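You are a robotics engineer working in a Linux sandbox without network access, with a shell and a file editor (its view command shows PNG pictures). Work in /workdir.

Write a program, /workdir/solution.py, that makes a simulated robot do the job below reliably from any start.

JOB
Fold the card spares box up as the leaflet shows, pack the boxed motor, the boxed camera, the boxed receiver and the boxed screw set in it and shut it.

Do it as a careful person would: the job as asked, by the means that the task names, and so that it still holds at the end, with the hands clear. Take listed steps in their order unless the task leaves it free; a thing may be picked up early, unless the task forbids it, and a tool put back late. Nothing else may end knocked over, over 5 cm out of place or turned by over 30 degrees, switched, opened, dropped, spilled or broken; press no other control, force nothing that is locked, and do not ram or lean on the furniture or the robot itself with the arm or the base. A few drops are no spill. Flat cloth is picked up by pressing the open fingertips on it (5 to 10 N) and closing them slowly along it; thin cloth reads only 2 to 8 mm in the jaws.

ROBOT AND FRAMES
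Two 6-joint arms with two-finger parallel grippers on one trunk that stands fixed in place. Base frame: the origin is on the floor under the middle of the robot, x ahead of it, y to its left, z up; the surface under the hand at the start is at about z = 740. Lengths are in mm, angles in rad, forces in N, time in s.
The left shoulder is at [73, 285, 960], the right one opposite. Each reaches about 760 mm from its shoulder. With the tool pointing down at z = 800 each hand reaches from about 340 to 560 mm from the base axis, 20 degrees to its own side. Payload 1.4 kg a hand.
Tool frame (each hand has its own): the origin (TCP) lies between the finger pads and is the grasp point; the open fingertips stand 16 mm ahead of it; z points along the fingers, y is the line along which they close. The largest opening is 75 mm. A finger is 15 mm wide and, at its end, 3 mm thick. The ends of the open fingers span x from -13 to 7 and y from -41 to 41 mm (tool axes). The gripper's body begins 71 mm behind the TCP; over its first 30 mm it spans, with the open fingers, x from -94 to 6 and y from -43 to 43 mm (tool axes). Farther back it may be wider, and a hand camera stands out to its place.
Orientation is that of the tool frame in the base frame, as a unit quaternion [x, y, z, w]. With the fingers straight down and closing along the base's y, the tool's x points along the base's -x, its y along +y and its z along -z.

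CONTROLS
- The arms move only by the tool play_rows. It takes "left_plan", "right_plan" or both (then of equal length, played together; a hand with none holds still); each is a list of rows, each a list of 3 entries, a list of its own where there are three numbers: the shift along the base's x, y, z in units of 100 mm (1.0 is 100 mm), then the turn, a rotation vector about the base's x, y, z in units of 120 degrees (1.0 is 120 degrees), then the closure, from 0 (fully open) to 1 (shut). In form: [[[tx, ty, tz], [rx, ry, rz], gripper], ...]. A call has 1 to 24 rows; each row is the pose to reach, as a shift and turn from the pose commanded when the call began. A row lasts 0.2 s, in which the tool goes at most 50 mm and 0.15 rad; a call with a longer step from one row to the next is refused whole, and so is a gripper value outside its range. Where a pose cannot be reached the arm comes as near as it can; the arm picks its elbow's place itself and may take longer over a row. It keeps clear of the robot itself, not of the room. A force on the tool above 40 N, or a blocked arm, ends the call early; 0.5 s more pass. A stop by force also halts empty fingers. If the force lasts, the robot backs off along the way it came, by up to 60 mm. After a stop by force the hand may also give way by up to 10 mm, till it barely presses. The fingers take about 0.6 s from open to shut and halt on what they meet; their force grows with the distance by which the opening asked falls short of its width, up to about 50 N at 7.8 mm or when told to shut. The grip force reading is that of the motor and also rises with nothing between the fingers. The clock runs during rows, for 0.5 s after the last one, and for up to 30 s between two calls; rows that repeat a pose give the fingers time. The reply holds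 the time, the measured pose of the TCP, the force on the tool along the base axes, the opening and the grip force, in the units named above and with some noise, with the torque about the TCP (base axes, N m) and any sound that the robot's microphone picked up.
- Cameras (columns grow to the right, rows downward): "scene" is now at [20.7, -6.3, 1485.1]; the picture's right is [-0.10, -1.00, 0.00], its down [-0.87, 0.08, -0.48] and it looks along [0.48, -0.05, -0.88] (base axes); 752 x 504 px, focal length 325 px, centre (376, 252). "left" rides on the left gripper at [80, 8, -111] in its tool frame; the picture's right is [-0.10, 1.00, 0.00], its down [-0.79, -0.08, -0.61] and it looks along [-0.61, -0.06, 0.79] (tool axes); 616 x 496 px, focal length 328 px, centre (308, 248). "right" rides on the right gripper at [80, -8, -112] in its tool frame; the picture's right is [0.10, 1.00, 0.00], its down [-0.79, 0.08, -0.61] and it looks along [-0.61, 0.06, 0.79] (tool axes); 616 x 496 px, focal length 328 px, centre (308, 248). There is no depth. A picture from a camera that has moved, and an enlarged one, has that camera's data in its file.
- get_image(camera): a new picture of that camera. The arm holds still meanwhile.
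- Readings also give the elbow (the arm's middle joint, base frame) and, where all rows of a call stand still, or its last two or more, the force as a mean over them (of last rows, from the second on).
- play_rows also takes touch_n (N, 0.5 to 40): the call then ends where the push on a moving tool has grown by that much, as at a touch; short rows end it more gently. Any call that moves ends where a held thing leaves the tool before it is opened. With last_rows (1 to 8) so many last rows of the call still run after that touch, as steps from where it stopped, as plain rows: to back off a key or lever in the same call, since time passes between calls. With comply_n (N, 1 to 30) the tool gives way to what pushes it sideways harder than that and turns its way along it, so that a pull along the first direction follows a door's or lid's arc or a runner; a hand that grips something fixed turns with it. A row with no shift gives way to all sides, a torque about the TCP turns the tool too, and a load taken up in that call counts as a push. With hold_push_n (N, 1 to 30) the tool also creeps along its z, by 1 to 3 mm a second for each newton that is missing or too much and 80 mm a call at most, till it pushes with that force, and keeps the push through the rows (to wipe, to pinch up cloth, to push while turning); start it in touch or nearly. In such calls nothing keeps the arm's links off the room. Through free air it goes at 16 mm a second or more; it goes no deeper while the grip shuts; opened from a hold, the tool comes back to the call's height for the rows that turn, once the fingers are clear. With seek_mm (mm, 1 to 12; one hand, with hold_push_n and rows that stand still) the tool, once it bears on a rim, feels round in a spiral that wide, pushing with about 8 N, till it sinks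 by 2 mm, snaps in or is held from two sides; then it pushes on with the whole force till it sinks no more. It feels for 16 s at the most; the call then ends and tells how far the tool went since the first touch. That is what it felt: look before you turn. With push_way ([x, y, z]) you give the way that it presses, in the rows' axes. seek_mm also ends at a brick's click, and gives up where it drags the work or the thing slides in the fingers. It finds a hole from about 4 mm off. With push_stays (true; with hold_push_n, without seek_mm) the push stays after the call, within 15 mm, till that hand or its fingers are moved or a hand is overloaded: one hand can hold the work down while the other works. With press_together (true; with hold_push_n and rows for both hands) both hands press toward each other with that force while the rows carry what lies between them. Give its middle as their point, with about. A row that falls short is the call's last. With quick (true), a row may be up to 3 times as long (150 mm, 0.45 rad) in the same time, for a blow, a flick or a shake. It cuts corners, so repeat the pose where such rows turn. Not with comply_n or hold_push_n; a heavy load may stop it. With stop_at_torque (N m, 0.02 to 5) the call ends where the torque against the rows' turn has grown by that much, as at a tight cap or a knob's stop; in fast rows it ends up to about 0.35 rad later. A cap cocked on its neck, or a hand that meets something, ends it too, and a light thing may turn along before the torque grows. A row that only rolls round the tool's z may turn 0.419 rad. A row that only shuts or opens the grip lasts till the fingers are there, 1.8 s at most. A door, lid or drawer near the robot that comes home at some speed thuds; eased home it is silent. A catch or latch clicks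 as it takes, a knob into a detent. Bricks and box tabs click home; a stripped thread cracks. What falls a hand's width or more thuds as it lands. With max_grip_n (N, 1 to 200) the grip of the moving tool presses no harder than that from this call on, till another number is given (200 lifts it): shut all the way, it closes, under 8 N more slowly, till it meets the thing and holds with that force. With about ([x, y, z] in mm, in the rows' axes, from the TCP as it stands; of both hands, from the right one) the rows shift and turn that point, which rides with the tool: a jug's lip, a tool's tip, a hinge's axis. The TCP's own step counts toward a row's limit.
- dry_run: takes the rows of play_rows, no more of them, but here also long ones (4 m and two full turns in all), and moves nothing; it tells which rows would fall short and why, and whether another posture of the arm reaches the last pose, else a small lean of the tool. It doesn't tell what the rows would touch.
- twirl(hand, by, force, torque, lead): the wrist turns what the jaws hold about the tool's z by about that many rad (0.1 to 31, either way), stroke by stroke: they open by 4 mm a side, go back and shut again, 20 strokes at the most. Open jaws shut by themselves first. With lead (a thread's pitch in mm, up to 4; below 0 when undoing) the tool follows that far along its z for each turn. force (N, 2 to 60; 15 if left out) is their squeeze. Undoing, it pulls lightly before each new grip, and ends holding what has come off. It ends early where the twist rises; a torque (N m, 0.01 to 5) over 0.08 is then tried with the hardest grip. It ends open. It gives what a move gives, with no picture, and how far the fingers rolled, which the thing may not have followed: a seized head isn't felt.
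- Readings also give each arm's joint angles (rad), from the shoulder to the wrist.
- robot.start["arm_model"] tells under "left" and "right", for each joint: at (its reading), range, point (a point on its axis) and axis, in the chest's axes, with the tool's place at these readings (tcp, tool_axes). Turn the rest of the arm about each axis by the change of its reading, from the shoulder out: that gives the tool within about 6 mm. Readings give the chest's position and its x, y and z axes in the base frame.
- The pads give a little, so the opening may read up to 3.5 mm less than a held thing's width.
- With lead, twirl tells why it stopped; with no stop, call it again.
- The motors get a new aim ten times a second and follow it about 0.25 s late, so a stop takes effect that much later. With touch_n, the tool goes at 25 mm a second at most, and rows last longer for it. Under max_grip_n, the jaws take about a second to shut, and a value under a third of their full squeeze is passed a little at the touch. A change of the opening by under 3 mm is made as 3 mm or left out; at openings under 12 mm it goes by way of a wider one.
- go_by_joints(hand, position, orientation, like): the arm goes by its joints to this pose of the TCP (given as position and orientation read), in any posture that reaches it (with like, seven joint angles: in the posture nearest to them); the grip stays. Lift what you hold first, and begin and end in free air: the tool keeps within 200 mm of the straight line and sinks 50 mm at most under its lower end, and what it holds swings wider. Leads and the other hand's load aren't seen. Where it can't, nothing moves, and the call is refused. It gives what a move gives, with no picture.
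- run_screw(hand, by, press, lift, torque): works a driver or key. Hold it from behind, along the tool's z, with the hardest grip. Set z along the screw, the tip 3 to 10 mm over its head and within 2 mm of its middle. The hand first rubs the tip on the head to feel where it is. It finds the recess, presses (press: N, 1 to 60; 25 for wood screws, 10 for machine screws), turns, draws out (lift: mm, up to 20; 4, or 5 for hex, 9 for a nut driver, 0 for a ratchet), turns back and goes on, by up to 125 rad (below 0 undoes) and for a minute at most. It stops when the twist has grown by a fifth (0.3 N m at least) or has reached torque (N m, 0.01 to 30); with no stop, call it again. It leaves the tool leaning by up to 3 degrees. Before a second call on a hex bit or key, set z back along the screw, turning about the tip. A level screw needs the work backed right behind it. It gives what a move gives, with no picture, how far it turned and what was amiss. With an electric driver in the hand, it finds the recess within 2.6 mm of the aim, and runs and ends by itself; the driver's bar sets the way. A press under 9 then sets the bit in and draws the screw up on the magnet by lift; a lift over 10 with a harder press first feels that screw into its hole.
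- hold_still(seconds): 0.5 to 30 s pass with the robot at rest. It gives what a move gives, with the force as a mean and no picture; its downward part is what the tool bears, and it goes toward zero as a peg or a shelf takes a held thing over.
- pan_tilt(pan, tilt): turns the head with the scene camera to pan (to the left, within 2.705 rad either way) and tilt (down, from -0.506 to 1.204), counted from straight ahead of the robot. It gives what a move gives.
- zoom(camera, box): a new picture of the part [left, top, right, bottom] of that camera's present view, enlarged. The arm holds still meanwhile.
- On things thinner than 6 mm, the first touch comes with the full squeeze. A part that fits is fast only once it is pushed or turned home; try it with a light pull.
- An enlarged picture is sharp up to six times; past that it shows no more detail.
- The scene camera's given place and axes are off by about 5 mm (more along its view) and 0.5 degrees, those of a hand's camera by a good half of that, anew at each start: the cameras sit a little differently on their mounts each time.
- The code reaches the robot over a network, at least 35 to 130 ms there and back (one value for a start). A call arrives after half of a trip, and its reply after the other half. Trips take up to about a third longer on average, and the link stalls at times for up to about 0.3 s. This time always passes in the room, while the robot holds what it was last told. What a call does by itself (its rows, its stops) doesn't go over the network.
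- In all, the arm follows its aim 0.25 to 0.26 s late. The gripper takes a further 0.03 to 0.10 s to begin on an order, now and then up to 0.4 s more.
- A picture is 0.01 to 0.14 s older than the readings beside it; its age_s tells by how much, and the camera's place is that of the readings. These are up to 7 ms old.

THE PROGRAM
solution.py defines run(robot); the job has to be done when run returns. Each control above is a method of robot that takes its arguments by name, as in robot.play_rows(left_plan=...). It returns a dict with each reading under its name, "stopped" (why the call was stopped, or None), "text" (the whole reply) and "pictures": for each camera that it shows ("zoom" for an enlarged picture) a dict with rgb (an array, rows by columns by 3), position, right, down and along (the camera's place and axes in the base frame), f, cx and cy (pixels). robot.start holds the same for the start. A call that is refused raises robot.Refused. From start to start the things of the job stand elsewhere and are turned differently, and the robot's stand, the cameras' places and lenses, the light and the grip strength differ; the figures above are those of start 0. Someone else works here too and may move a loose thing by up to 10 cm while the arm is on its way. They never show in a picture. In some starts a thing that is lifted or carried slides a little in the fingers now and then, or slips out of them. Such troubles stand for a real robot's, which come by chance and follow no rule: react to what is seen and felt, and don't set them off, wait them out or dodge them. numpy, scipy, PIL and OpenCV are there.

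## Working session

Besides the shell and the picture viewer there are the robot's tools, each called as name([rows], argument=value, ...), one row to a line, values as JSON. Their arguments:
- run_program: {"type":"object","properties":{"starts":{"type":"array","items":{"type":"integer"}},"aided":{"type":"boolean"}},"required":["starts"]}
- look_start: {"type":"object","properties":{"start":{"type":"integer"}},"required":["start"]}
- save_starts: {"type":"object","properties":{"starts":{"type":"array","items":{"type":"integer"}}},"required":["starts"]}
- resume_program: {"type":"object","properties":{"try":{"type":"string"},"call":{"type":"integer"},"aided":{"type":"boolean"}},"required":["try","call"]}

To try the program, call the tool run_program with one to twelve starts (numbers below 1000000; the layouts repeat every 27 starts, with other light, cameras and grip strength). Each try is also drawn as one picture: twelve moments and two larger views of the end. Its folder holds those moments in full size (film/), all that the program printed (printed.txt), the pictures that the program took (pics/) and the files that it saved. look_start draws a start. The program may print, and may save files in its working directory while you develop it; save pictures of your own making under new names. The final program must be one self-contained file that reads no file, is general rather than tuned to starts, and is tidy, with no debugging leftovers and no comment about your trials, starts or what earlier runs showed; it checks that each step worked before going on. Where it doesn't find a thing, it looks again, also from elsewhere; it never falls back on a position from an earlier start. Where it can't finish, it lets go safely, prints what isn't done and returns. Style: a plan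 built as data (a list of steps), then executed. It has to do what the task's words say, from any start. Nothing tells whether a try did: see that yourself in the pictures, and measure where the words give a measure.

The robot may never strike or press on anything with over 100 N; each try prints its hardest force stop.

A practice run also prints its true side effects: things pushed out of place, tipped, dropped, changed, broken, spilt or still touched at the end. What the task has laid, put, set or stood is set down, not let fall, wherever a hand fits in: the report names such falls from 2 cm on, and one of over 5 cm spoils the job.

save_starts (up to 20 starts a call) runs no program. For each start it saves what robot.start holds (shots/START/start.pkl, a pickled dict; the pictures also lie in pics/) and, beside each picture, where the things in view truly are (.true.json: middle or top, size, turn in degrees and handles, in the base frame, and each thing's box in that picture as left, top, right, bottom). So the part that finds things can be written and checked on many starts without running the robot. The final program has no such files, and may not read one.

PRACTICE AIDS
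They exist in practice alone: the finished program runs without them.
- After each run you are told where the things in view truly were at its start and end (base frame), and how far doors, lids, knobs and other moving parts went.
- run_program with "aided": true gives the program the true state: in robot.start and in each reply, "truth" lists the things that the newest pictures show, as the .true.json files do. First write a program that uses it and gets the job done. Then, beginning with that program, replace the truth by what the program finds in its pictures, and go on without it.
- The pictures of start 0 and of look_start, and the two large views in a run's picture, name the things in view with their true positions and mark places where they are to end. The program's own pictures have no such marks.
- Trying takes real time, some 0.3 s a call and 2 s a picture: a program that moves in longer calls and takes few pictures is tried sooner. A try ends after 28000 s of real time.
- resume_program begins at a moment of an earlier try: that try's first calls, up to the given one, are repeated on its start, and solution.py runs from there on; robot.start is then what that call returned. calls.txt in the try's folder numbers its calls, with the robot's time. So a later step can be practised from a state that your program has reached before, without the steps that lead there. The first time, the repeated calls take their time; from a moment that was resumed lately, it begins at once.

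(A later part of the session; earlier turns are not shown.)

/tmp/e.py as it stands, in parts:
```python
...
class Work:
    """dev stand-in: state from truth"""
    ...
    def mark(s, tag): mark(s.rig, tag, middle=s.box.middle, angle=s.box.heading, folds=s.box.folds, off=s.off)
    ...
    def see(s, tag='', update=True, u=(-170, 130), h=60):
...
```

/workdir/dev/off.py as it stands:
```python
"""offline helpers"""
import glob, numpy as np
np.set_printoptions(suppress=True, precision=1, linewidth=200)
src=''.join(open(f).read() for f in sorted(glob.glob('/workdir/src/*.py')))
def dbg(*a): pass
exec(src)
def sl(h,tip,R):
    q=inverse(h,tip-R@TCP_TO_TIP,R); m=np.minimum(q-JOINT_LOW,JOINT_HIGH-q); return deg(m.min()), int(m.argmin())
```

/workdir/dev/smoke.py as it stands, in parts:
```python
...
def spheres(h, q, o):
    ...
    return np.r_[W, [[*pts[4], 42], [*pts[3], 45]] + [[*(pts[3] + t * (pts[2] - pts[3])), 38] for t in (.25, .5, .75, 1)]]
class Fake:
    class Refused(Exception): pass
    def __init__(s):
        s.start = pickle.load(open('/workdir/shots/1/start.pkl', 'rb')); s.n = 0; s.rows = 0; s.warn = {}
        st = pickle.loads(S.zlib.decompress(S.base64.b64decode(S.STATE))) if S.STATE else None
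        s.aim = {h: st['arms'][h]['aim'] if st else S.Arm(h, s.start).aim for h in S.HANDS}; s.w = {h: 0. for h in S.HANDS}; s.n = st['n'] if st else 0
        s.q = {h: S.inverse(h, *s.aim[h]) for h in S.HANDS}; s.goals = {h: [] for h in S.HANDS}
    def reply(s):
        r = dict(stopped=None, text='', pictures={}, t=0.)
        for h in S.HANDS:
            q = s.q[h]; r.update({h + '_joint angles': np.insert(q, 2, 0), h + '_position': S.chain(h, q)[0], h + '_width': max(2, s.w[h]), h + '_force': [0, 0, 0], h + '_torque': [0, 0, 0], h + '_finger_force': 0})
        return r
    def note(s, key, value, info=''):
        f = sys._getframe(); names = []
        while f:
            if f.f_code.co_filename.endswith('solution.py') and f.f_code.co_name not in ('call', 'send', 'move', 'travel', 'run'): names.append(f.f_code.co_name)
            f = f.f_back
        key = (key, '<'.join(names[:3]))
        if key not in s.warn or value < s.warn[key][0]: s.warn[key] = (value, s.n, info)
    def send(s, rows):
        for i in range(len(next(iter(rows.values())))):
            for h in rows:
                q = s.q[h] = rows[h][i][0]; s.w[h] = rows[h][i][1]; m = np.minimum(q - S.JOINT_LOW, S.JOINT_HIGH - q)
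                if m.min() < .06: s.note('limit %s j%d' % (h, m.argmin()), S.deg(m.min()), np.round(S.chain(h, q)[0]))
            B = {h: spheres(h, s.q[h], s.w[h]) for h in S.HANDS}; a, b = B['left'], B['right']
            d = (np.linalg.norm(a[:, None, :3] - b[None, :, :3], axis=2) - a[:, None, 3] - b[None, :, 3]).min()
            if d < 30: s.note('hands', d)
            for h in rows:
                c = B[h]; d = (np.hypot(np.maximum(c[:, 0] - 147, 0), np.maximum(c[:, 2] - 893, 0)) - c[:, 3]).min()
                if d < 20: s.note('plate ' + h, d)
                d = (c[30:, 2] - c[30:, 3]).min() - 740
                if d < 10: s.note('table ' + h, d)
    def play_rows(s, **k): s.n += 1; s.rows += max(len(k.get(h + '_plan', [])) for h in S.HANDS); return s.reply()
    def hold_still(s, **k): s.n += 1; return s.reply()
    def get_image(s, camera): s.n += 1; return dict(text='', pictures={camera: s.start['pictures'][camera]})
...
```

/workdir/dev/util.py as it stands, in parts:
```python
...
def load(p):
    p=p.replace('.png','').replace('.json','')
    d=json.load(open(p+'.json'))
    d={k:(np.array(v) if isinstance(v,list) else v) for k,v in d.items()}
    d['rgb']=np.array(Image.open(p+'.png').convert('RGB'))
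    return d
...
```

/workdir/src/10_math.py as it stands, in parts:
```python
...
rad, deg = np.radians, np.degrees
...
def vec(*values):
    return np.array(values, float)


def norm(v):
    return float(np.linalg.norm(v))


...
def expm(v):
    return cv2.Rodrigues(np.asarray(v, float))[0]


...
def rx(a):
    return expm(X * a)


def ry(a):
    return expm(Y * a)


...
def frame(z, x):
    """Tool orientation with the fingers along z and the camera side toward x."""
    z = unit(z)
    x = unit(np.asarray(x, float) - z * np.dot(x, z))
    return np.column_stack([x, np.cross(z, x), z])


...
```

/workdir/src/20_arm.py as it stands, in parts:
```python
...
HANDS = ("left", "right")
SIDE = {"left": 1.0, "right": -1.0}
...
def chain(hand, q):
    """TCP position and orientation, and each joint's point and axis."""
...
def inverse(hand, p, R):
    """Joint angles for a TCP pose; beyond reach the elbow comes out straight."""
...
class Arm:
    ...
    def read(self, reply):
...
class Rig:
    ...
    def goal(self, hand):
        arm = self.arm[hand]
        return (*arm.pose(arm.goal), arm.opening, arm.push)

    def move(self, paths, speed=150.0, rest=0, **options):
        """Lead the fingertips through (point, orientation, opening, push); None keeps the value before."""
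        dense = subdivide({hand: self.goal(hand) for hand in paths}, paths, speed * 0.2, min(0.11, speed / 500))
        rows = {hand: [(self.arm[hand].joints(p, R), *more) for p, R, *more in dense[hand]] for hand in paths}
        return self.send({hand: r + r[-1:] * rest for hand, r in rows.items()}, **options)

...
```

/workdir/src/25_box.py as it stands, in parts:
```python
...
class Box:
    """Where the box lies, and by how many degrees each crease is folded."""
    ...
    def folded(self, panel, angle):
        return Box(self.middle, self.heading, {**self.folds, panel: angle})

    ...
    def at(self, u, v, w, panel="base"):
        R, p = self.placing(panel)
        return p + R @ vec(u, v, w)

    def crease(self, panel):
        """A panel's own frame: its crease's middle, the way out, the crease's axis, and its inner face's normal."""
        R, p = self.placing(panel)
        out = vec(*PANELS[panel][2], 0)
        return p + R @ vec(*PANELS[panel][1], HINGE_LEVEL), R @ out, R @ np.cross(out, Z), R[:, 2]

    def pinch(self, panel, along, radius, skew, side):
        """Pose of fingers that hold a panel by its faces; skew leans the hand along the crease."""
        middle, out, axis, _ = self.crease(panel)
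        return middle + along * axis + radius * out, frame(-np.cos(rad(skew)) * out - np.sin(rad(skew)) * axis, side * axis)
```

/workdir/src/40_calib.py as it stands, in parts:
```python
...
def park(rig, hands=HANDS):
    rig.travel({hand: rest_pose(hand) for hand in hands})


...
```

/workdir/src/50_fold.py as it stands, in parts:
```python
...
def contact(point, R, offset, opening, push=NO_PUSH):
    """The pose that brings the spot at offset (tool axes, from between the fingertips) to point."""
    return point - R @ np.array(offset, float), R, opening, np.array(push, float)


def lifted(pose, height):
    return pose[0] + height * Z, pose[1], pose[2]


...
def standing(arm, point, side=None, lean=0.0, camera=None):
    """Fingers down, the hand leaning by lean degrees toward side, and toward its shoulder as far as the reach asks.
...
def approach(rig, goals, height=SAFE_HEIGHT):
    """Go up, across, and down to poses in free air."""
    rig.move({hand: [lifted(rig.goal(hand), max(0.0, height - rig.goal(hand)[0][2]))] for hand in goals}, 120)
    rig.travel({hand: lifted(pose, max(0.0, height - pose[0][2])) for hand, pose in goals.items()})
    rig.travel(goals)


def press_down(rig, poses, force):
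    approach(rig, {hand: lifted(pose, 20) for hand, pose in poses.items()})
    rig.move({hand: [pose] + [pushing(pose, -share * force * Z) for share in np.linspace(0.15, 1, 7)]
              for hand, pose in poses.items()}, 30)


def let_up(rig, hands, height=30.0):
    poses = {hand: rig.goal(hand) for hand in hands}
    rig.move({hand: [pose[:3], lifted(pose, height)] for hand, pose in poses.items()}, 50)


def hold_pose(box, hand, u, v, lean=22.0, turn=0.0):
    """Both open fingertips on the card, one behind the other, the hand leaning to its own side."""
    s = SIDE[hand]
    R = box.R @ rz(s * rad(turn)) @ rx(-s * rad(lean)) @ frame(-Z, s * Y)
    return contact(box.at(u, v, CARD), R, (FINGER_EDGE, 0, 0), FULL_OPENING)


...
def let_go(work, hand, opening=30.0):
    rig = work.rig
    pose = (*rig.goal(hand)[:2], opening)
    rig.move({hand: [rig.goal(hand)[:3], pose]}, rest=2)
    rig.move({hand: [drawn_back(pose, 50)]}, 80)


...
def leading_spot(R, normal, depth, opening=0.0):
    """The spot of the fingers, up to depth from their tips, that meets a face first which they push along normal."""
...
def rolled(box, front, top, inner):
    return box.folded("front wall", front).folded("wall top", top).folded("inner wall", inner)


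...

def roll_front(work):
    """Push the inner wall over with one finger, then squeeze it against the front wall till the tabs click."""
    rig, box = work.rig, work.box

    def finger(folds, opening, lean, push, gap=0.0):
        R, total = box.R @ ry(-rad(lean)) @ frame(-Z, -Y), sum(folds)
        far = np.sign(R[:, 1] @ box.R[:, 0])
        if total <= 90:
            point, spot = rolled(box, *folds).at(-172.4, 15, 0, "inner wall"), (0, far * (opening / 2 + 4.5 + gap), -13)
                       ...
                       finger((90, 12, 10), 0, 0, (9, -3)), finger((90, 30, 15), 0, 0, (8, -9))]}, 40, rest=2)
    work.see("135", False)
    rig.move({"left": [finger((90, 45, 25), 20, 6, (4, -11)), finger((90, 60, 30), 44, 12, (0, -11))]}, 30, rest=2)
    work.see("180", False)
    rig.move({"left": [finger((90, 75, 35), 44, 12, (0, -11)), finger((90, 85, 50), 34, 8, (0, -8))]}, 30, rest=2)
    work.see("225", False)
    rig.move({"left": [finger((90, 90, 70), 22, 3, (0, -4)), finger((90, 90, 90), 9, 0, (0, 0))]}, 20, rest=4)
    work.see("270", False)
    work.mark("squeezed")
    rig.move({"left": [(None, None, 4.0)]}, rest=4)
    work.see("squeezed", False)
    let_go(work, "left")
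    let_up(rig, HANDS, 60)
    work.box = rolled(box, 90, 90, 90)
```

View /workdir/pics/m.png

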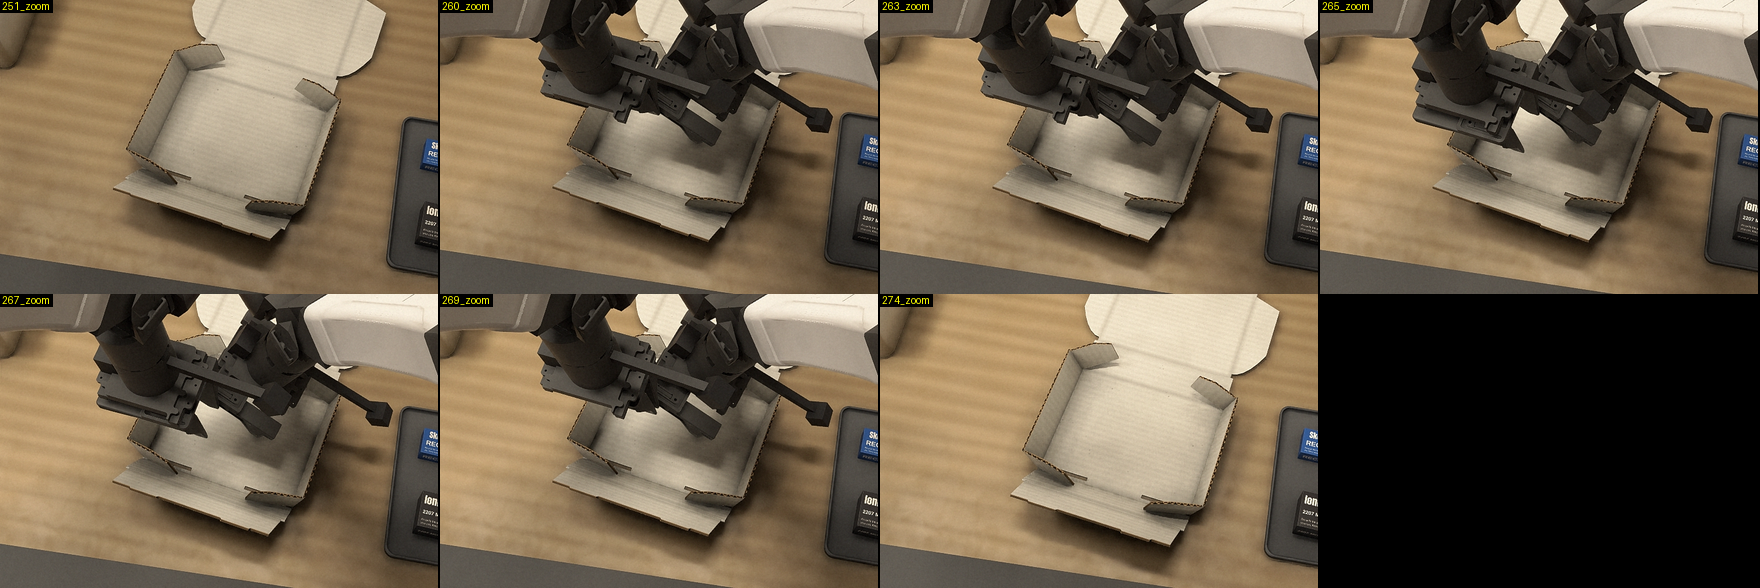

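```bash
cd /workdir
python3 - <<'E'
p='dev/smoke.py'; s=open(p).read()
a=s.index("    def send(s, rows):"); b=s.index("    def hold_still")
s=s[:a]+'''    def check(s, q, tag):
        B = {h: spheres(h, q[h], s.w[h]) for h in S.HANDS}; a, b = B['left'], B['right']
        d = (np.linalg.norm(a[:, None, :3] - b[None, :, :3], axis=2) - a[:, None, 3] - b[None, :, 3]).min()
        if d < 30: s.note('hands' + tag, d)
        for h in S.HANDS:
            c = B[h]; d = (np.hypot(np.maximum(c[:, 0] - 147, 0), np.maximum(c[:, 2] - 893, 0)) - c[:, 3]).min()
            if d < 20: s.note('plate ' + h + tag, d)
            d = (c[30:, 2] - c[30:, 3]).min() - 740
            if d < 10 and not tag: s.note('table ' + h, d)
    def send(s, rows):
        for i in range(len(next(iter(rows.values())))):
            for h in rows:
                q = s.q[h] = rows[h][i][0]; s.w[h] = rows[h][i][1]; m = np.minimum(q - S.JOINT_LOW, S.JOINT_HIGH - q)
                if m.min() < .06: s.note('limit %s j%d' % (h, m.argmin()), S.deg(m.min()), np.round(S.chain(h, q)[0]))
            s.check(s.q, '')
    def play_rows(s, **k):
        n = max(len(k.get(h + '_plan', [])) for h in S.HANDS); s.rows += n; start = dict(s.aim)
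        for i in range(n):
            for h in S.HANDS:
                if h + '_plan' in k:
                    t, r, _ = k[h + '_plan'][i]; s.aim[h] = (start[h][0] + 100 * np.array(t), S.expm(np.array(r) * S.rad(120)) @ start[h][1])
            s.check({h: S.inverse(h, *s.aim[h]) for h in S.HANDS}, ' aim')
        s.n += 1; return s.reply()
'''+s[b:]
open(p,'w').write(s)
E
python3 - <<'E'
import sys,pickle,numpy as np
src=open('/workdir/dev/smoke.py').read(); exec(src[:src.index('class Fake')])
L=pickle.load(open('/workdir/runs/032_start1/log.pkl','rb'))
st=L['states']['squeezed']['arms']
qr=S.inverse('right',*st['right']['aim'])
for r in L['log']:
    if r['n'] in (213,215,217,219):
        ql=np.delete(np.array(r['left_joint angles']),2); qm=np.delete(np.array(r['right_joint angles']),2)
        for q in (qr,qm):
            a,b=spheres('left',ql,r['left_width']),spheres('right',q,75)
            D=np.linalg.norm(a[:,None,:3]-b[None,:,:3],axis=2)-a[:,None,3]-b[None,:,3]; i,j=np.unravel_index(D.argmin(),D.shape)
            print(r['n'],round(D.min()),i-len(a),j-len(b),end=' | ')
        print()
exec(open('/workdir/dev/off.py').read())
# pinch on inner wall: max phi
for mid in ((345,120),(345,230),(390,120),(390,230)):
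  for hd in (-10,):
    box=Box(mid,rad(hd)); out=[]
    for skew in (0,20,35):
      for side in (1,-1):
        m=[]
        for th,up in ((90,0),(5,90),(5,120),(5,135),(5,150),(75,60)):
            b=rolled(box,th,up/2,up/2); tip,R=b.pinch('inner wall',15,12,skew,side); m.append('%d/%d'%sl('left',tip,R))
        out.append('%d,%d: %s'%(skew,side,' '.join(m)))
    print(mid,hd); print('   '+'\n   '.join(out))
print(box.crease('inner wall'))
E
```

```text
213 15 -9 -5 | 213 10 -101 -52 | 
215 15 -9 -5 | 215 13 -101 -52 | 
217 26 -9 -5 | 217 10 -101 -52 | 
219 23 -9 -5 | 219 11 -101 -52 | 
(345, 120) -10
   0,1: 47/2 38/2 25/3 8/3 -10/3 1/3
   0,-1: 11/5 9/5 17/5 11/3 -5/3 4/3
   20,1: 38/2 28/2 31/3 13/3 -4/3 6/3
   20,-1: 25/5 24/2 26/5 18/3 1/3 11/3
   35,1: 34/2 24/2 34/3 17/3 0/3 10/3
   35,-1: 33/2 25/2 33/5 22/3 7/3 15/3
(345, 230) -10
   0,1: 33/2 23/2 30/3 14/3 0/3 7/3
   0,-1: 32/2 22/2 30/3 14/3 0/3 7/3
   20,1: 23/5 22/5 25/5 13/3 -1/3 6/3
   20,-1: 36/2 28/2 29/3 15/3 1/3 8/3
   35,1: 8/5 5/5 15/5 11/3 -2/3 4/3
   35,-1: 42/2 35/2 27/3 15/3 2/3 8/3
(390, 120) -10
   0,1: 47/3 46/2 18/3 0/3 -22/3 -7/3
   0,-1: 15/5 14/5 19/5 2/3 -16/3 -4/3
   20,1: 45/5 38/2 24/3 4/3 -16/3 -2/3
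   20,-1: 27/5 27/5 27/3 9/3 -8/3 2/3
   35,1: 37/5 34/2 26/3 7/3 -11/3 0/3
   35,-1: 36/5 36/2 30/3 13/3 -2/3 7/3
(390, 230) -10
   0,1: 36/5 32/2 23/3 6/3 -10/3 0/3
   0,-1: 38/5 33/2 23/3 6/3 -10/3 0/3
   20,1: 22/5 21/5 21/3 5/3 -12/3 -1/3
   20,-1: 47/3 38/2 23/3 7/3 -9/3 0/3
   35,1: 9/5 7/5 16/5 3/3 -12/3 -3/3
   35,-1: 41/3 45/2 20/3 6/3 -7/3 0/3
(array([263.4, 252.3, 741.5]), array([-1. ,  0.2,  0. ]), array([0.2, 1. , 0. ]), array([0., 0., 1.]))
```

```bash
cd /workdir; python3 - <<'E'
p='src/50_fold.py'; s=open(p).read()
a=s.index("def roll_front(work):")
s=s[:a]+'''def curl_front(work):
    """Pinch the inner wall and bend it over while the front wall lies back on the table."""
    rig, box = work.rig, work.box
    grip = (-10, 15, 10, -1)

    def held(front, curl, push=(0, 0), opening=0.0):
        return (*rolled(box, front, curl / 2, curl / 2).pinch("inner wall", *grip), opening, box.R @ vec(push[0], 0, push[1]))

    edge = box.at(-172.4, grip[0], 0, "inner wall")
    upright = held(88, 0)
    wide = contact(edge - 14 * Z - 12 * box.R[:, 0], upright[1], (0, np.sign(upright[1][:, 1] @ box.R[:, 0]) * -25, 0), 50.0)
    press_down(rig, {"right": hold_pose(box, "right", 35, -55, 27, 5)}, 18)
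    approach(rig, {"left": wide[:3]})
    rig.move({"left": [held(88, 0, (3, 0), 14.0), held(88, 0, (3, 0))]}, 40, rest=4)
    work.see("pinched", False)
    rig.move({"left": [held(70, 20, (-3, -1)), held(50, 45, (-6, -5)), held(25, 75, (-5, -11)), held(3, 100, (0, -15)),
                       held(3, 120, (0, -15))]}, 40, rest=5)
    work.see("curled", False)
    rig.move({"left": [held(15, 85, (0, -6)), held(40, 55), held(70, 50, (5, 0))]}, 40, rest=2)
    work.see("raised", False)
    rig.move({"left": [held(45, 52)]}, 40)
    let_go(work, "left")
    work.box = rolled(box, 45, 26, 26)
    work.see("free")
    work.mark("curled")


def roll_front(work):
    """Push the inner wall over with one finger, then squeeze it against the front wall till the tabs click."""
    rig, box = work.rig, work.box

    def finger(folds, opening, lean, push, gap=0.0):
        R = box.R @ ry(-rad(lean)) @ rx(-rad(8)) @ frame(-Z, -Y)
        far = np.sign(R[:, 1] @ box.R[:, 0])
        spot = (0, far * (opening / 2 + np.interp(sum(folds), (170, 190), (3, 0))), 0)
        return contact(rolled(box, *folds).at(-158, 30, -gap, "inner wall"), R, spot, opening, box.R @ vec(push[0], 0, push[1]))

    front, top, inner = (box.folds[panel] for panel in ("front wall", "wall top", "inner wall"))
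    approach(rig, {"left": finger((front, top, inner), 0, 0, (0, 0), 10)[:3]})
    rig.move({"left": [finger((front, top, inner), 0, 0, (0, 0)), finger((65, top + 5, inner + 5), 0, 0, (2, -2.5)),
                       finger((85, top + 12, inner + 10), 20, 6, (2, -6))]}, 30, rest=2)
    work.see("135", False)
    rig.move({"left": [finger((90, 50, 45), 44, 12, (0, -11))]}, 30, rest=2)
    work.see("180", False)
    rig.move({"left": [finger((90, 65, 55), 44, 12, (0, -12)), finger((90, 75, 65), 34, 8, (0, -9))]}, 30, rest=2)
    work.see("225", False)
    rig.move({"left": [finger((90, 85, 75), 22, 3, (0, -4)), finger((90, 90, 90), 9, 0, (0, 0))]}, 20, rest=4)
    work.see("270", False)
    work.mark("squeezed")
    rig.move({"left": [(None, None, 4.0)]}, rest=4)
    work.see("squeezed", False)
    let_go(work, "left")
    park(rig, ["left"])
    let_up(rig, ["right"], 60)
    work.box = rolled(box, 90, 90, 90)
'''
open(p,'w').write(s)
E
cat > dev/e4.py <<'E'
def experiment(rig, st):
    w = Work(rig, st)
    curl_front(w); roll_front(w); park(rig); w.see('rolled'); w.mark('rolled')
E
dev/go dev/e4.py 031 front
```

```text
hands -8 call 216 curl_front<experiment 
hands aim -0 call 218 curl_front<experiment 
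smoke ok 241 calls 227 rowsresume 031_start1 205
```

```bash
cd /workdir; for g in "(25, 15, 20, 1)" "(10, 15, 20, 1)" "(10, 15, 25, -1)"; do sed -i "s/^    grip = (.*, 15, .*)$/    grip = $g/; s/hold_pose(box, \"right\", 35, -55, 27, 5)/hold_pose(box, \"right\", 50, -58, 30, 5)/" src/50_fold.py; echo $g; dev/go dev/e4.py 031 front 2>&1; done
```

```text
(25, 15, 20, 1)
resume 031_start1 205
hands 5 call 216 curl_front<experiment 
smoke ok 242 calls 256 rows
(10, 15, 20, 1)
resume 031_start1 205
hands 7 call 214 curl_front<experiment 
hands aim 21 call 214 curl_front<experiment 
smoke ok 242 calls 256 rows
(10, 15, 25, -1)
resume 031_start1 205
hands 25 call 214 curl_front<experiment 
smoke ok 241 calls 226 rows
```

```bash
cd /workdir; sed -i "s/^    grip = (.*, 15, .*)$/    grip = (10, 15, 22, -1)/; s/held(3, 120, (0, -15))/held(3, 114, (0, -15))/" src/50_fold.py; dev/go dev/e4.py 031 front 2>&1
```

```text
resume 031_start1 205
smoke ok 241 calls 223 rows
```

resume_program(try="031_start1", call=205, aided=true)

```text
start 1: the program ran to its end; ended at 522 s after 36 calls; force stops 1, the hardest at 42 N; side effects: none; picture: runs/033_start1/film.png
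truly, at the start (base frame, mm): card spares box middle [364.0, 94.0, 741.0], turned -83.0 degrees; boxed motor middle [292.0, -143.0, 759.0], turned -96.0 degrees; card spares box inside top [366.0, 94.0, 743.0], turned -83.0 degrees; boxed camera middle [289.0, -233.0, 758.0], turned -88.0 degrees; boxed receiver middle [384.0, -148.0, 754.0], turned -96.0 degrees; boxed screw set middle [381.0, -238.0, 755.0], turned -88.0 degrees; card spares box right front ear middle [277.0, -36.0, 741.0], turned to -0.0 degrees (shut 90.0, open 0.0); card spares box front wall middle [266.0, 82.0, 741.0], turned to -0.0 degrees (shut 90.0, open 0.0); card spares box wall top middle [240.0, 79.0, 741.0], turned to -0.0 degrees (shut 90.0, open 0.0); card spares box inner wall middle [215.0, 76.0, 741.0], turned to 0.0 degrees (shut 90.0, open 0.0); card spares box right side middle [378.0, -24.0, 741.0], turned to 0.0 degrees (shut 90.0, open 0.0); card spares box left front ear middle [249.0, 200.0, 741.0], turned to -0.0 degrees (shut 90.0, open 0.0); order tray middle [337.0, -191.0, 745.0], turned -92.0 degrees; card spares box left side middle [350.0, 212.0, 741.0], turned to 0.0 degrees (shut 90.0, open 0.0); card spares box right back ear middle [476.0, -12.0, 741.0], turned to 0.0 degrees (shut 90.0, open 0.0); card spares box back wall middle [463.0, 106.0, 741.0], turned to -0.0 degrees (shut 90.0, open 0.0)
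truly, at the end (base frame, mm): card spares box middle [379.0, 110.0, 741.0], turned -100.0 degrees; boxed motor middle [292.0, -143.0, 759.0], turned -96.0 degrees; card spares box inside top [381.0, 110.0, 743.0], turned -100.0 degrees; boxed camera middle [289.0, -233.0, 758.0], turned -88.0 degrees; boxed receiver middle [384.0, -148.0, 754.0], turned -96.0 degrees; boxed screw set middle [381.0, -238.0, 755.0], turned -88.0 degrees; card spares box left front ear middle [316.0, 193.0, 766.0], turned to 83.7 degrees (shut 90.0, open 0.0); card spares box inner wall middle [280.0, 128.0, 802.0], turned to 59.5 degrees (shut 90.0, open 0.0); card spares box left side middle [397.0, 207.0, 764.0], turned to 85.7 degrees (shut 90.0, open 0.0); card spares box wall top middle [273.0, 129.0, 779.0], turned to 3.4 degrees (shut 90.0, open 0.0); card spares box front wall middle [289.0, 127.0, 759.0], turned to 50.3 degrees (shut 90.0, open 0.0); card spares box left back ear middle [476.0, 169.0, 766.0], turned to 62.8 degrees (shut 90.0, open 0.0); order tray middle [337.0, -191.0, 745.0], turned -92.0 degrees; card spares box right front ear middle [291.0, 55.0, 766.0], turned to 83.6 degrees (shut 90.0, open 0.0); landing pad middle [557.0, -363.0, 764.0], its own corners [[566.0, -369.0, 741.0], [483.0, -275.0, 750.0], [546.0, -312.0, 830.0], [661.0, -477.0, 741.0]], 19% lying open; card spares box back wall middle [477.0, 92.0, 742.0], turned to 1.0 degrees (shut 90.0, open 0.0)
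truly, parts that move: card spares box right front ear turns from 90 (shut) to 0 (open) degrees: -0 at the start, -0 to 112.1 on the way, 83.6 at the end; card spares box front wall turns from 90 (shut) to 0 (open) degrees: -0 at the start, -0 to 94.4 on the way, 50.3 at the end; card spares box wall top turns from 90 (shut) to 0 (open) degrees: -0 at the start, -1.2 to 14.6 on the way, 3.4 at the end; card spares box inner wall turns from 90 (shut) to 0 (open) degrees: 0 at the start, -3.3 to 112.3 on the way, 59.5 at the end; card spares box right side turns from 90 (shut) to 0 (open) degrees: 0 at the start, 0 to 85.7 on the way, 85.7 at the end; card spares box left front ear turns from 90 (shut) to 0 (open) degrees: -0 at the start, -0 to 112.3 on the way, 83.7 at the end; card spares box left side turns from 90 (shut) to 0 (open) degrees: 0 at the start, 0 to 85.8 on the way, 85.7 at the end; card spares box right back ear turns from 90 (shut) to 0 (open) degrees: 0 at the start, 0 to 78.7 on the way, 78.7 at the end
```

```bash
cd /workdir; dev/o; dev/m.py last 4 440 zoom
```

```text
== 033_start1
214 pinched | box 377,111,741 -100 0  F=92 in=-3 lbe=63 lfe=97 L=73 rbe=79 rfe=96 R=72 top=-1 | L [-75.9   8.1  71.3] l-2,23 o2 F[-6  0  0] R [ 48.4 -54.4   2.9] l-3,-29 o75 F[ 0 -2 21]
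216 curled | box 378,111,741 -100 0  in=112 lbe=63 lfe=90 L=79 rbe=79 rfe=66 R=72 top=6 | L [-121.3    7.1   18.9] l28,26 o2 F[-6 -1 10] R [ 48.4 -54.3   2.7] l-3,-29 o75 F[ 0  0 22]
218 raised | box 378,111,741 -100 0  F=79 in=39 lbe=63 lfe=87 L=78 rbe=79 rfe=86 R=72 | L [-77.7   8.9  68.4] l28,26 o2 F[-7 -1  1] R [ 48.6 -54.2   2.7] l-3,-29 o75 F[ 1  0 21]
222 free | box 378,111,741 -100 0  F=31 in=57 lbe=63 lfe=76 L=78 rbe=79 rfe=66 R=72 top=1 | L [-99.   26.6  99.2] l6,22 o30 F[ 0 -1 -1] R [ 47.7 -55.3   2.9] l-3,-29 o75 F[ 0 -1 21]
MARK curled call 222
227 135 | box 378,111,741 -100 0  F=89 in=78 lbe=63 lfe=89 L=78 rbe=79 rfe=104 R=74 top=4 | L [-65.3  32.7  58.1] l-6,7 o20 F[-2 -1  4] R [ 47.7 -55.3   2.8] l-3,-29 o75 F[ 0  0 20]
229 180 | box 378,111,741 -100 0  F=94 in=79 lbe=63 lfe=112 L=79 rbe=79 rfe=112 R=79 top=11 | L [-68.9  31.3  48.5] l-11,8 o44 F[-4  4 23] R [ 48.  -55.4   2.7] l-3,-29 o75 F[ 0 -2 19]
  # 230 stopped in row 6 (left hand): the force on the tool passed its limit at 42 N (the readings are from after the stop); the commanded pose is now the measured one
231 225 | box 378,111,741 -100 0  F=94 in=82 lbe=63 lfe=112 L=80 rbe=79 rfe=112 R=80 top=11 | L [-63.6  30.9  49.2] l-11,9 o34 F[0 2 6] R [ 51.1 -51.    7.6] l-3,-30 o75 F[-1 -1  5]
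233 270 | box 379,110,741 -100 0  F=93 in=96 lbe=63 lfe=110 L=83 rbe=79 rfe=109 R=82 top=3 | L [-66.9  29.9  46.7] l-1,9 o26 F[-9  9 28] R [ 51.7 -51.1   7.9] l-4,-30 o75 F[ 0 -1  3]
MARK squeezed call 233
235 squeezed | box 379,110,741 -100 0  F=92 in=100 lbe=63 lfe=109 L=84 rbe=79 rfe=108 R=84 top=2 | L [-68.9  29.8  46.6] l-1,9 o23 F[-9 10 29] R [ 51.7 -51.1   8. ] l-4,-30 o75 F[0 0 1]
241 rolled | box 379,110,741 -100 0  B=1 F=50 in=60 lbe=63 lfe=84 L=86 rfe=84 top=3 | 
MARK rolled call 241
/workdir/runs/033_start1 11 (1760, 882)
```

View /workdir/pics/m.png

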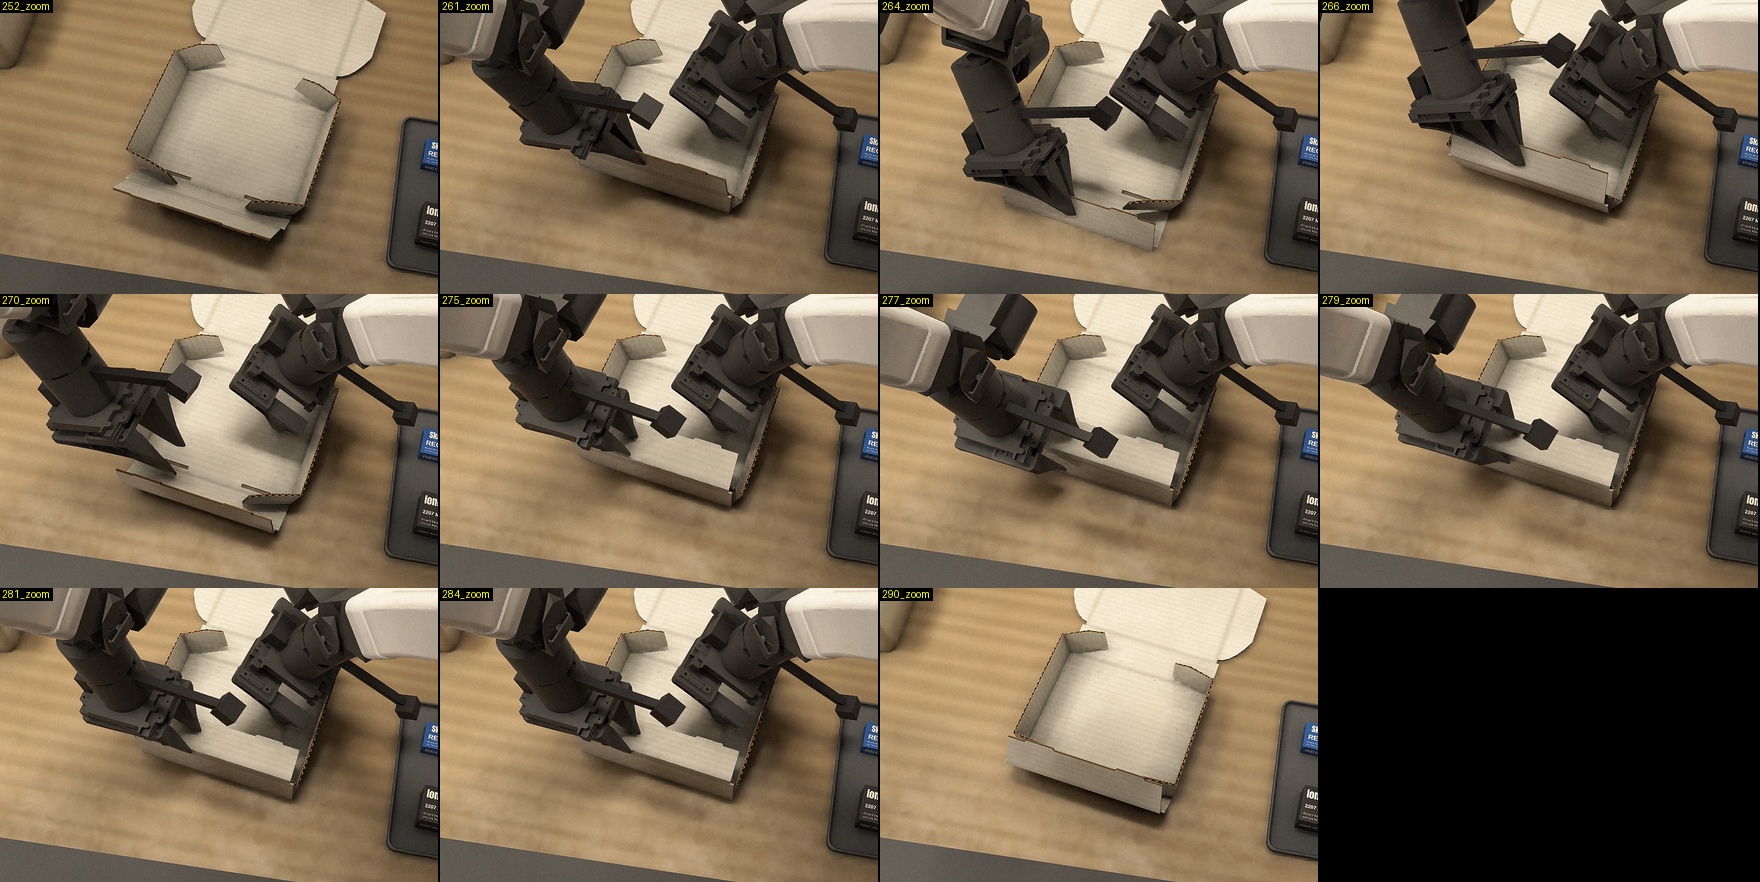

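```bash
cd /workdir
python3 - <<'E'
p='src/50_fold.py'; s=open(p).read()
a=s.index("def curl_front(work):"); b=s.index("def roll_front(work):")
s=s[:a]+'''def straighten_sides(work):
    """Push both sides upright from outside."""
    rig, box = work.rig, work.box

    def finger(hand, angle, force):
        s, panel = SIDE[hand], hand + " side"
        point = box.folded(panel, angle).at(-10, 130 * s, 0, panel)
        R = standing(rig.arm[hand], point, box.R @ (s * Y), 30)
        normal = box.folded(panel, angle).crease(panel)[3]
        return contact(point, R, leading_spot(R, normal, 10), 0.0, force * normal)

    approach(rig, {hand: finger(hand, 55, 0)[:3] for hand in HANDS})
    rig.move({hand: [finger(hand, 80, 1), finger(hand, 95, 3)] for hand in HANDS}, 25, rest=12)
    work.see("upright", False)
    rig.move({hand: [finger(hand, 62, 0)] for hand in HANDS}, 30)
    let_up(rig, HANDS, 60)
    work.box = box.folded("left side", 85).folded("right side", 85)


def bend_front(work):
    """Push the flap upright and on over the ears, so that the wall top's creases give."""
    rig, box = work.rig, work.box

    def finger(folds, push, gap=0.0):
        R = box.R @ ry(-rad(3)) @ rx(-rad(12)) @ frame(-Z, -Y)
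        far = np.sign(R[:, 1] @ box.R[:, 0])
        if sum(folds) < 85:
            point, spot = rolled(box, *folds).at(-172.4, 25, 0, "inner wall"), (0, far * (5.5 + gap), -22)
        else:
            point, spot = rolled(box, *folds).at(-151, 25, -gap, "inner wall"), (0, far * 3, 0)
        return contact(point, R, spot, 0.0, box.R @ vec(push[0], 0, push[1]))

    start = (box.folds["front wall"], box.folds["wall top"], box.folds["inner wall"])
    press_down(rig, {"right": hold_pose(box, "right", 45, -50, 30, 5)}, 20)
    approach(rig, {"left": finger(start, (0, 0), 10)[:3]})
    rig.move({"left": [finger(start, (0, 0)), finger((70, 2, 2), (2, -0.5)), finger((88, 4, 3), (5, -2)),
                       finger((90, 12, 8), (11, -5))]}, 40, rest=2)
    work.see("110", False)
    rig.move({"left": [finger((90, 25, 10), (13, -9)), finger((90, 50, 12), (8, -14))]}, 30, rest=2)
    work.see("150", False)
    rig.move({"left": [finger((90, 75, 14), (1, -16)), finger((90, 90, 20), (-3, -17))]}, 30, rest=4)
    work.see("200", False)
    rig.move({"left": [finger((88, 75, 12), (0, -8)), finger((75, 55, 8), (1, -2)), finger((45, 40, 5), (0, 0), 5)]}, 50)
    rig.move({"left": [lifted(rig.goal("left"), 40)]})
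    work.box = rolled(box, 48, 45, 8)
    work.see("free")
    work.mark("bent")


'''+s[b:]
open(p,'w').write(s)
E
cat > dev/e4.py <<'E'
def experiment(rig, st):
    w = Work(rig, st)
    straighten_sides(w); park(rig); w.see('sides'); w.mark('upright'); bend_front(w); roll_front(w); park(rig); w.see('rolled'); w.mark('rolled')
E
python3 - <<'E'
p='/workdir/src/50_fold.py'; s=open(p).read()
s=s.replace('''finger((65, top + 5, inner + 5), 0, 0, (2, -2.5)),
                       finger((85, top + 12, inner + 10), 20, 6, (2, -6))]''','''finger((65, top + 10, inner + 3), 0, 0, (2, -2.5)),
                       finger((85, top + 25, inner + 6), 20, 6, (2, -6))]''')
s=s.replace("finger((90, 50, 45), 44, 12, (0, -11))","finger((90, 85, 18), 46, 12, (0, -11))")
s=s.replace("finger((90, 65, 55), 44, 12, (0, -12)), finger((90, 75, 65), 34, 8, (0, -9))","finger((90, 90, 32), 42, 12, (0, -13)), finger((90, 90, 50), 33, 8, (0, -10))")
s=s.replace("finger((90, 85, 75), 22, 3, (0, -4))","finger((90, 90, 70), 22, 3, (0, -5))")
s=s.replace("at(-158, 30, -gap","at(-160, 30, -gap")
open(p,'w').write(s)
E
dev/go dev/e4.py 031 front 2>&1
```

```text
resume 031_start1 205
smoke ok 249 calls 271 rows
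```

resume_program(try="031_start1", call=205, aided=true)

```text
start 1: the program ran to its end; ended at 535 s after 44 calls; force stops 0; side effects: none; picture: runs/034_start1/film.png
truly, at the start (base frame, mm): card spares box middle [364.0, 94.0, 741.0], turned -83.0 degrees; boxed motor middle [292.0, -143.0, 759.0], turned -96.0 degrees; card spares box inside top [366.0, 94.0, 743.0], turned -83.0 degrees; boxed camera middle [289.0, -233.0, 758.0], turned -88.0 degrees; boxed receiver middle [384.0, -148.0, 754.0], turned -96.0 degrees; boxed screw set middle [381.0, -238.0, 755.0], turned -88.0 degrees; card spares box right front ear middle [277.0, -36.0, 741.0], turned to -0.0 degrees (shut 90.0, open 0.0); card spares box front wall middle [266.0, 82.0, 741.0], turned to -0.0 degrees (shut 90.0, open 0.0); card spares box wall top middle [240.0, 79.0, 741.0], turned to -0.0 degrees (shut 90.0, open 0.0); card spares box inner wall middle [215.0, 76.0, 741.0], turned to 0.0 degrees (shut 90.0, open 0.0); card spares box right side middle [378.0, -24.0, 741.0], turned to 0.0 degrees (shut 90.0, open 0.0); card spares box left front ear middle [249.0, 200.0, 741.0], turned to -0.0 degrees (shut 90.0, open 0.0); order tray middle [337.0, -191.0, 745.0], turned -92.0 degrees; card spares box left side middle [350.0, 212.0, 741.0], turned to 0.0 degrees (shut 90.0, open 0.0); card spares box right back ear middle [476.0, -12.0, 741.0], turned to 0.0 degrees (shut 90.0, open 0.0); card spares box back wall middle [463.0, 106.0, 741.0], turned to -0.0 degrees (shut 90.0, open 0.0)
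truly, at the end (base frame, mm): card spares box middle [382.0, 113.0, 741.0], turned -102.0 degrees; boxed motor middle [292.0, -143.0, 759.0], turned -96.0 degrees; card spares box inside top [384.0, 113.0, 743.0], turned -102.0 degrees; boxed camera middle [289.0, -233.0, 758.0], turned -88.0 degrees; boxed receiver middle [384.0, -148.0, 754.0], turned -96.0 degrees; boxed screw set middle [381.0, -238.0, 755.0], turned -88.0 degrees; card spares box left front ear middle [322.0, 197.0, 766.0], turned to 84.8 degrees (shut 90.0, open 0.0); card spares box left side middle [402.0, 209.0, 764.0], turned to 86.8 degrees (shut 90.0, open 0.0); card spares box inner wall middle [301.0, 130.0, 791.0], turned to 62.8 degrees (shut 90.0, open 0.0); card spares box wall top middle [281.0, 135.0, 780.0], turned to 45.3 degrees (shut 90.0, open 0.0); card spares box front wall middle [294.0, 132.0, 759.0], turned to 51.9 degrees (shut 90.0, open 0.0); order tray middle [337.0, -191.0, 745.0], turned -92.0 degrees; card spares box left back ear middle [481.0, 170.0, 765.0], turned to 62.8 degrees (shut 90.0, open 0.0); card spares box right front ear middle [293.0, 60.0, 766.0], turned to 83.3 degrees (shut 90.0, open 0.0); landing pad middle [557.0, -363.0, 764.0], its own corners [[566.0, -369.0, 741.0], [483.0, -275.0, 750.0], [546.0, -312.0, 830.0], [661.0, -477.0, 741.0]], 19% lying open; card spares box back wall middle [480.0, 93.0, 742.0], turned to 1.4 degrees (shut 90.0, open 0.0)
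truly, parts that move: card spares box right front ear turns from 90 (shut) to 0 (open) degrees: -0 at the start, -0 to 92.9 on the way, 83.3 at the end; card spares box front wall turns from 90 (shut) to 0 (open) degrees: -0 at the start, -0 to 90.8 on the way, 51.9 at the end; card spares box wall top turns from 90 (shut) to 0 (open) degrees: -0 at the start, -0 to 84.9 on the way, 45.3 at the end; card spares box inner wall turns from 90 (shut) to 0 (open) degrees: 0 at the start, -0.7 to 109.4 on the way, 62.8 at the end; card spares box right side turns from 90 (shut) to 0 (open) degrees: 0 at the start, 0 to 92 on the way, 84.9 at the end; card spares box left front ear turns from 90 (shut) to 0 (open) degrees: -0 at the start, -0 to 92.6 on the way, 84.8 at the end; card spares box left side turns from 90 (shut) to 0 (open) degrees: 0 at the start, 0 to 91.5 on the way, 86.8 at the end; card spares box right back ear turns from 90 (shut) to 0 (open) degrees: 0 at the start, 0 to 79.1 on the way, 79.1 at the end
```

```bash
cd /workdir; dev/o; dev/m.py last 5 360 zoom
```

```text
== 034_start1
210 upright | box 380,113,746 -100 2  B=2 F=48 in=1 lbe=63 lfe=88 L=92 rbe=79 rfe=88 R=92 top=1 | L [-13.3 102.4  23.7] l1,30 o0 F[ 2  6 -2] R [ -7.8 -99.2  30.8] l-0,-31 o0 F[-2 -8  2]
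214 sides | box 380,112,741 -100 0  B=2 F=48 in=1 lbe=63 lfe=84 L=87 rfe=84 top=1 | 
MARK upright call 214
223 110 | box 383,113,741 -101 0  F=51 in=-1 lbe=63 lfe=83 L=85 rbe=79 rfe=84 R=86 top=13 | L [ 8.6 33.6 96.7] l-20,11 o0 F[-2  0  0] R [ 43.7 -48.2   1.4] l-3,-28 o75 F[ 0 -1 24]
225 150 | box 383,113,741 -101 0  F=51 in=-1 lbe=63 lfe=83 L=85 rbe=79 rfe=84 R=86 top=13 | L [-7.5 45.8 53.4] l-13,6 o0 F[0 0 1] R [ 43.7 -48.2   1.4] l-3,-28 o75 F[ 0 -2 23]
227 200 | box 383,113,741 -101 0  F=41 in=-1 lbe=63 lfe=82 L=86 rbe=79 rfe=81 R=86 top=13 | L [-63.8  48.   16.2] l-1,5 o0 F[4 1 8] R [ 43.6 -48.1   1.4] l-3,-28 o75 F[ 0 -2 23]
230 free | box 383,113,741 -101 0  F=41 in=-1 lbe=63 lfe=82 rbe=79 rfe=81 R=86 top=13 | L [-110.6   19.4  105.4] l-6,13 o0 F[ 0  0 -1] R [ 41.7 -49.    1.3] l-3,-28 o75 F[ 0 -2 23]
MARK bent call 230
235 135 | box 383,113,741 -101 0  F=91 in=6 lbe=63 lfe=93 L=83 rbe=79 rfe=93 R=82 top=28 | L [-75.9  33.1  70.4] l-5,7 o20 F[-3 -1  4] R [ 41.7 -49.    1.3] l-3,-28 o75 F[ 1 -1 22]
237 180 | box 383,113,741 -101 0  F=89 in=60 lbe=63 lfe=91 L=87 rbe=79 rfe=91 R=87 top=67 | L [-65.3  35.   26.2] l-12,6 o46 F[2 0 4] R [ 41.7 -49.    1.3] l-3,-28 o75 F[-1 -1 24]
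239 225 | box 383,113,741 -101 0  F=88 in=62 lbe=63 lfe=89 L=89 rbe=79 rfe=89 R=89 top=85 | L [-64.2  36.6  12.2] l-8,6 o33 F[-1  0  4] R [ 41.7 -49.    1.3] l-3,-28 o75 F[ 1 -1 22]
241 270 | box 383,113,741 -102 0  F=90 in=109 lbe=63 lfe=90 L=89 rbe=79 rfe=90 R=89 top=71 | L [-74.2  36.7  11.8] l0,6 o9 F[-3  1 -2] R [ 41.8 -49.    1.3] l-3,-28 o75 F[ 1 -1 22]
MARK squeezed call 241
243 squeezed | box 383,113,741 -102 0  F=90 in=109 lbe=63 lfe=90 L=89 rbe=79 rfe=90 R=89 top=71 | L [-74.   36.6  11.8] l0,6 o9 F[-3  0 -2] R [ 41.8 -49.    1.3] l-3,-28 o75 F[ 1 -1 22]
249 rolled | box 382,113,741 -102 0  B=1 F=52 in=63 lbe=63 lfe=85 L=87 rfe=83 top=45 | 
MARK rolled call 249
/workdir/runs/034_start1 13 (1800, 723)
```

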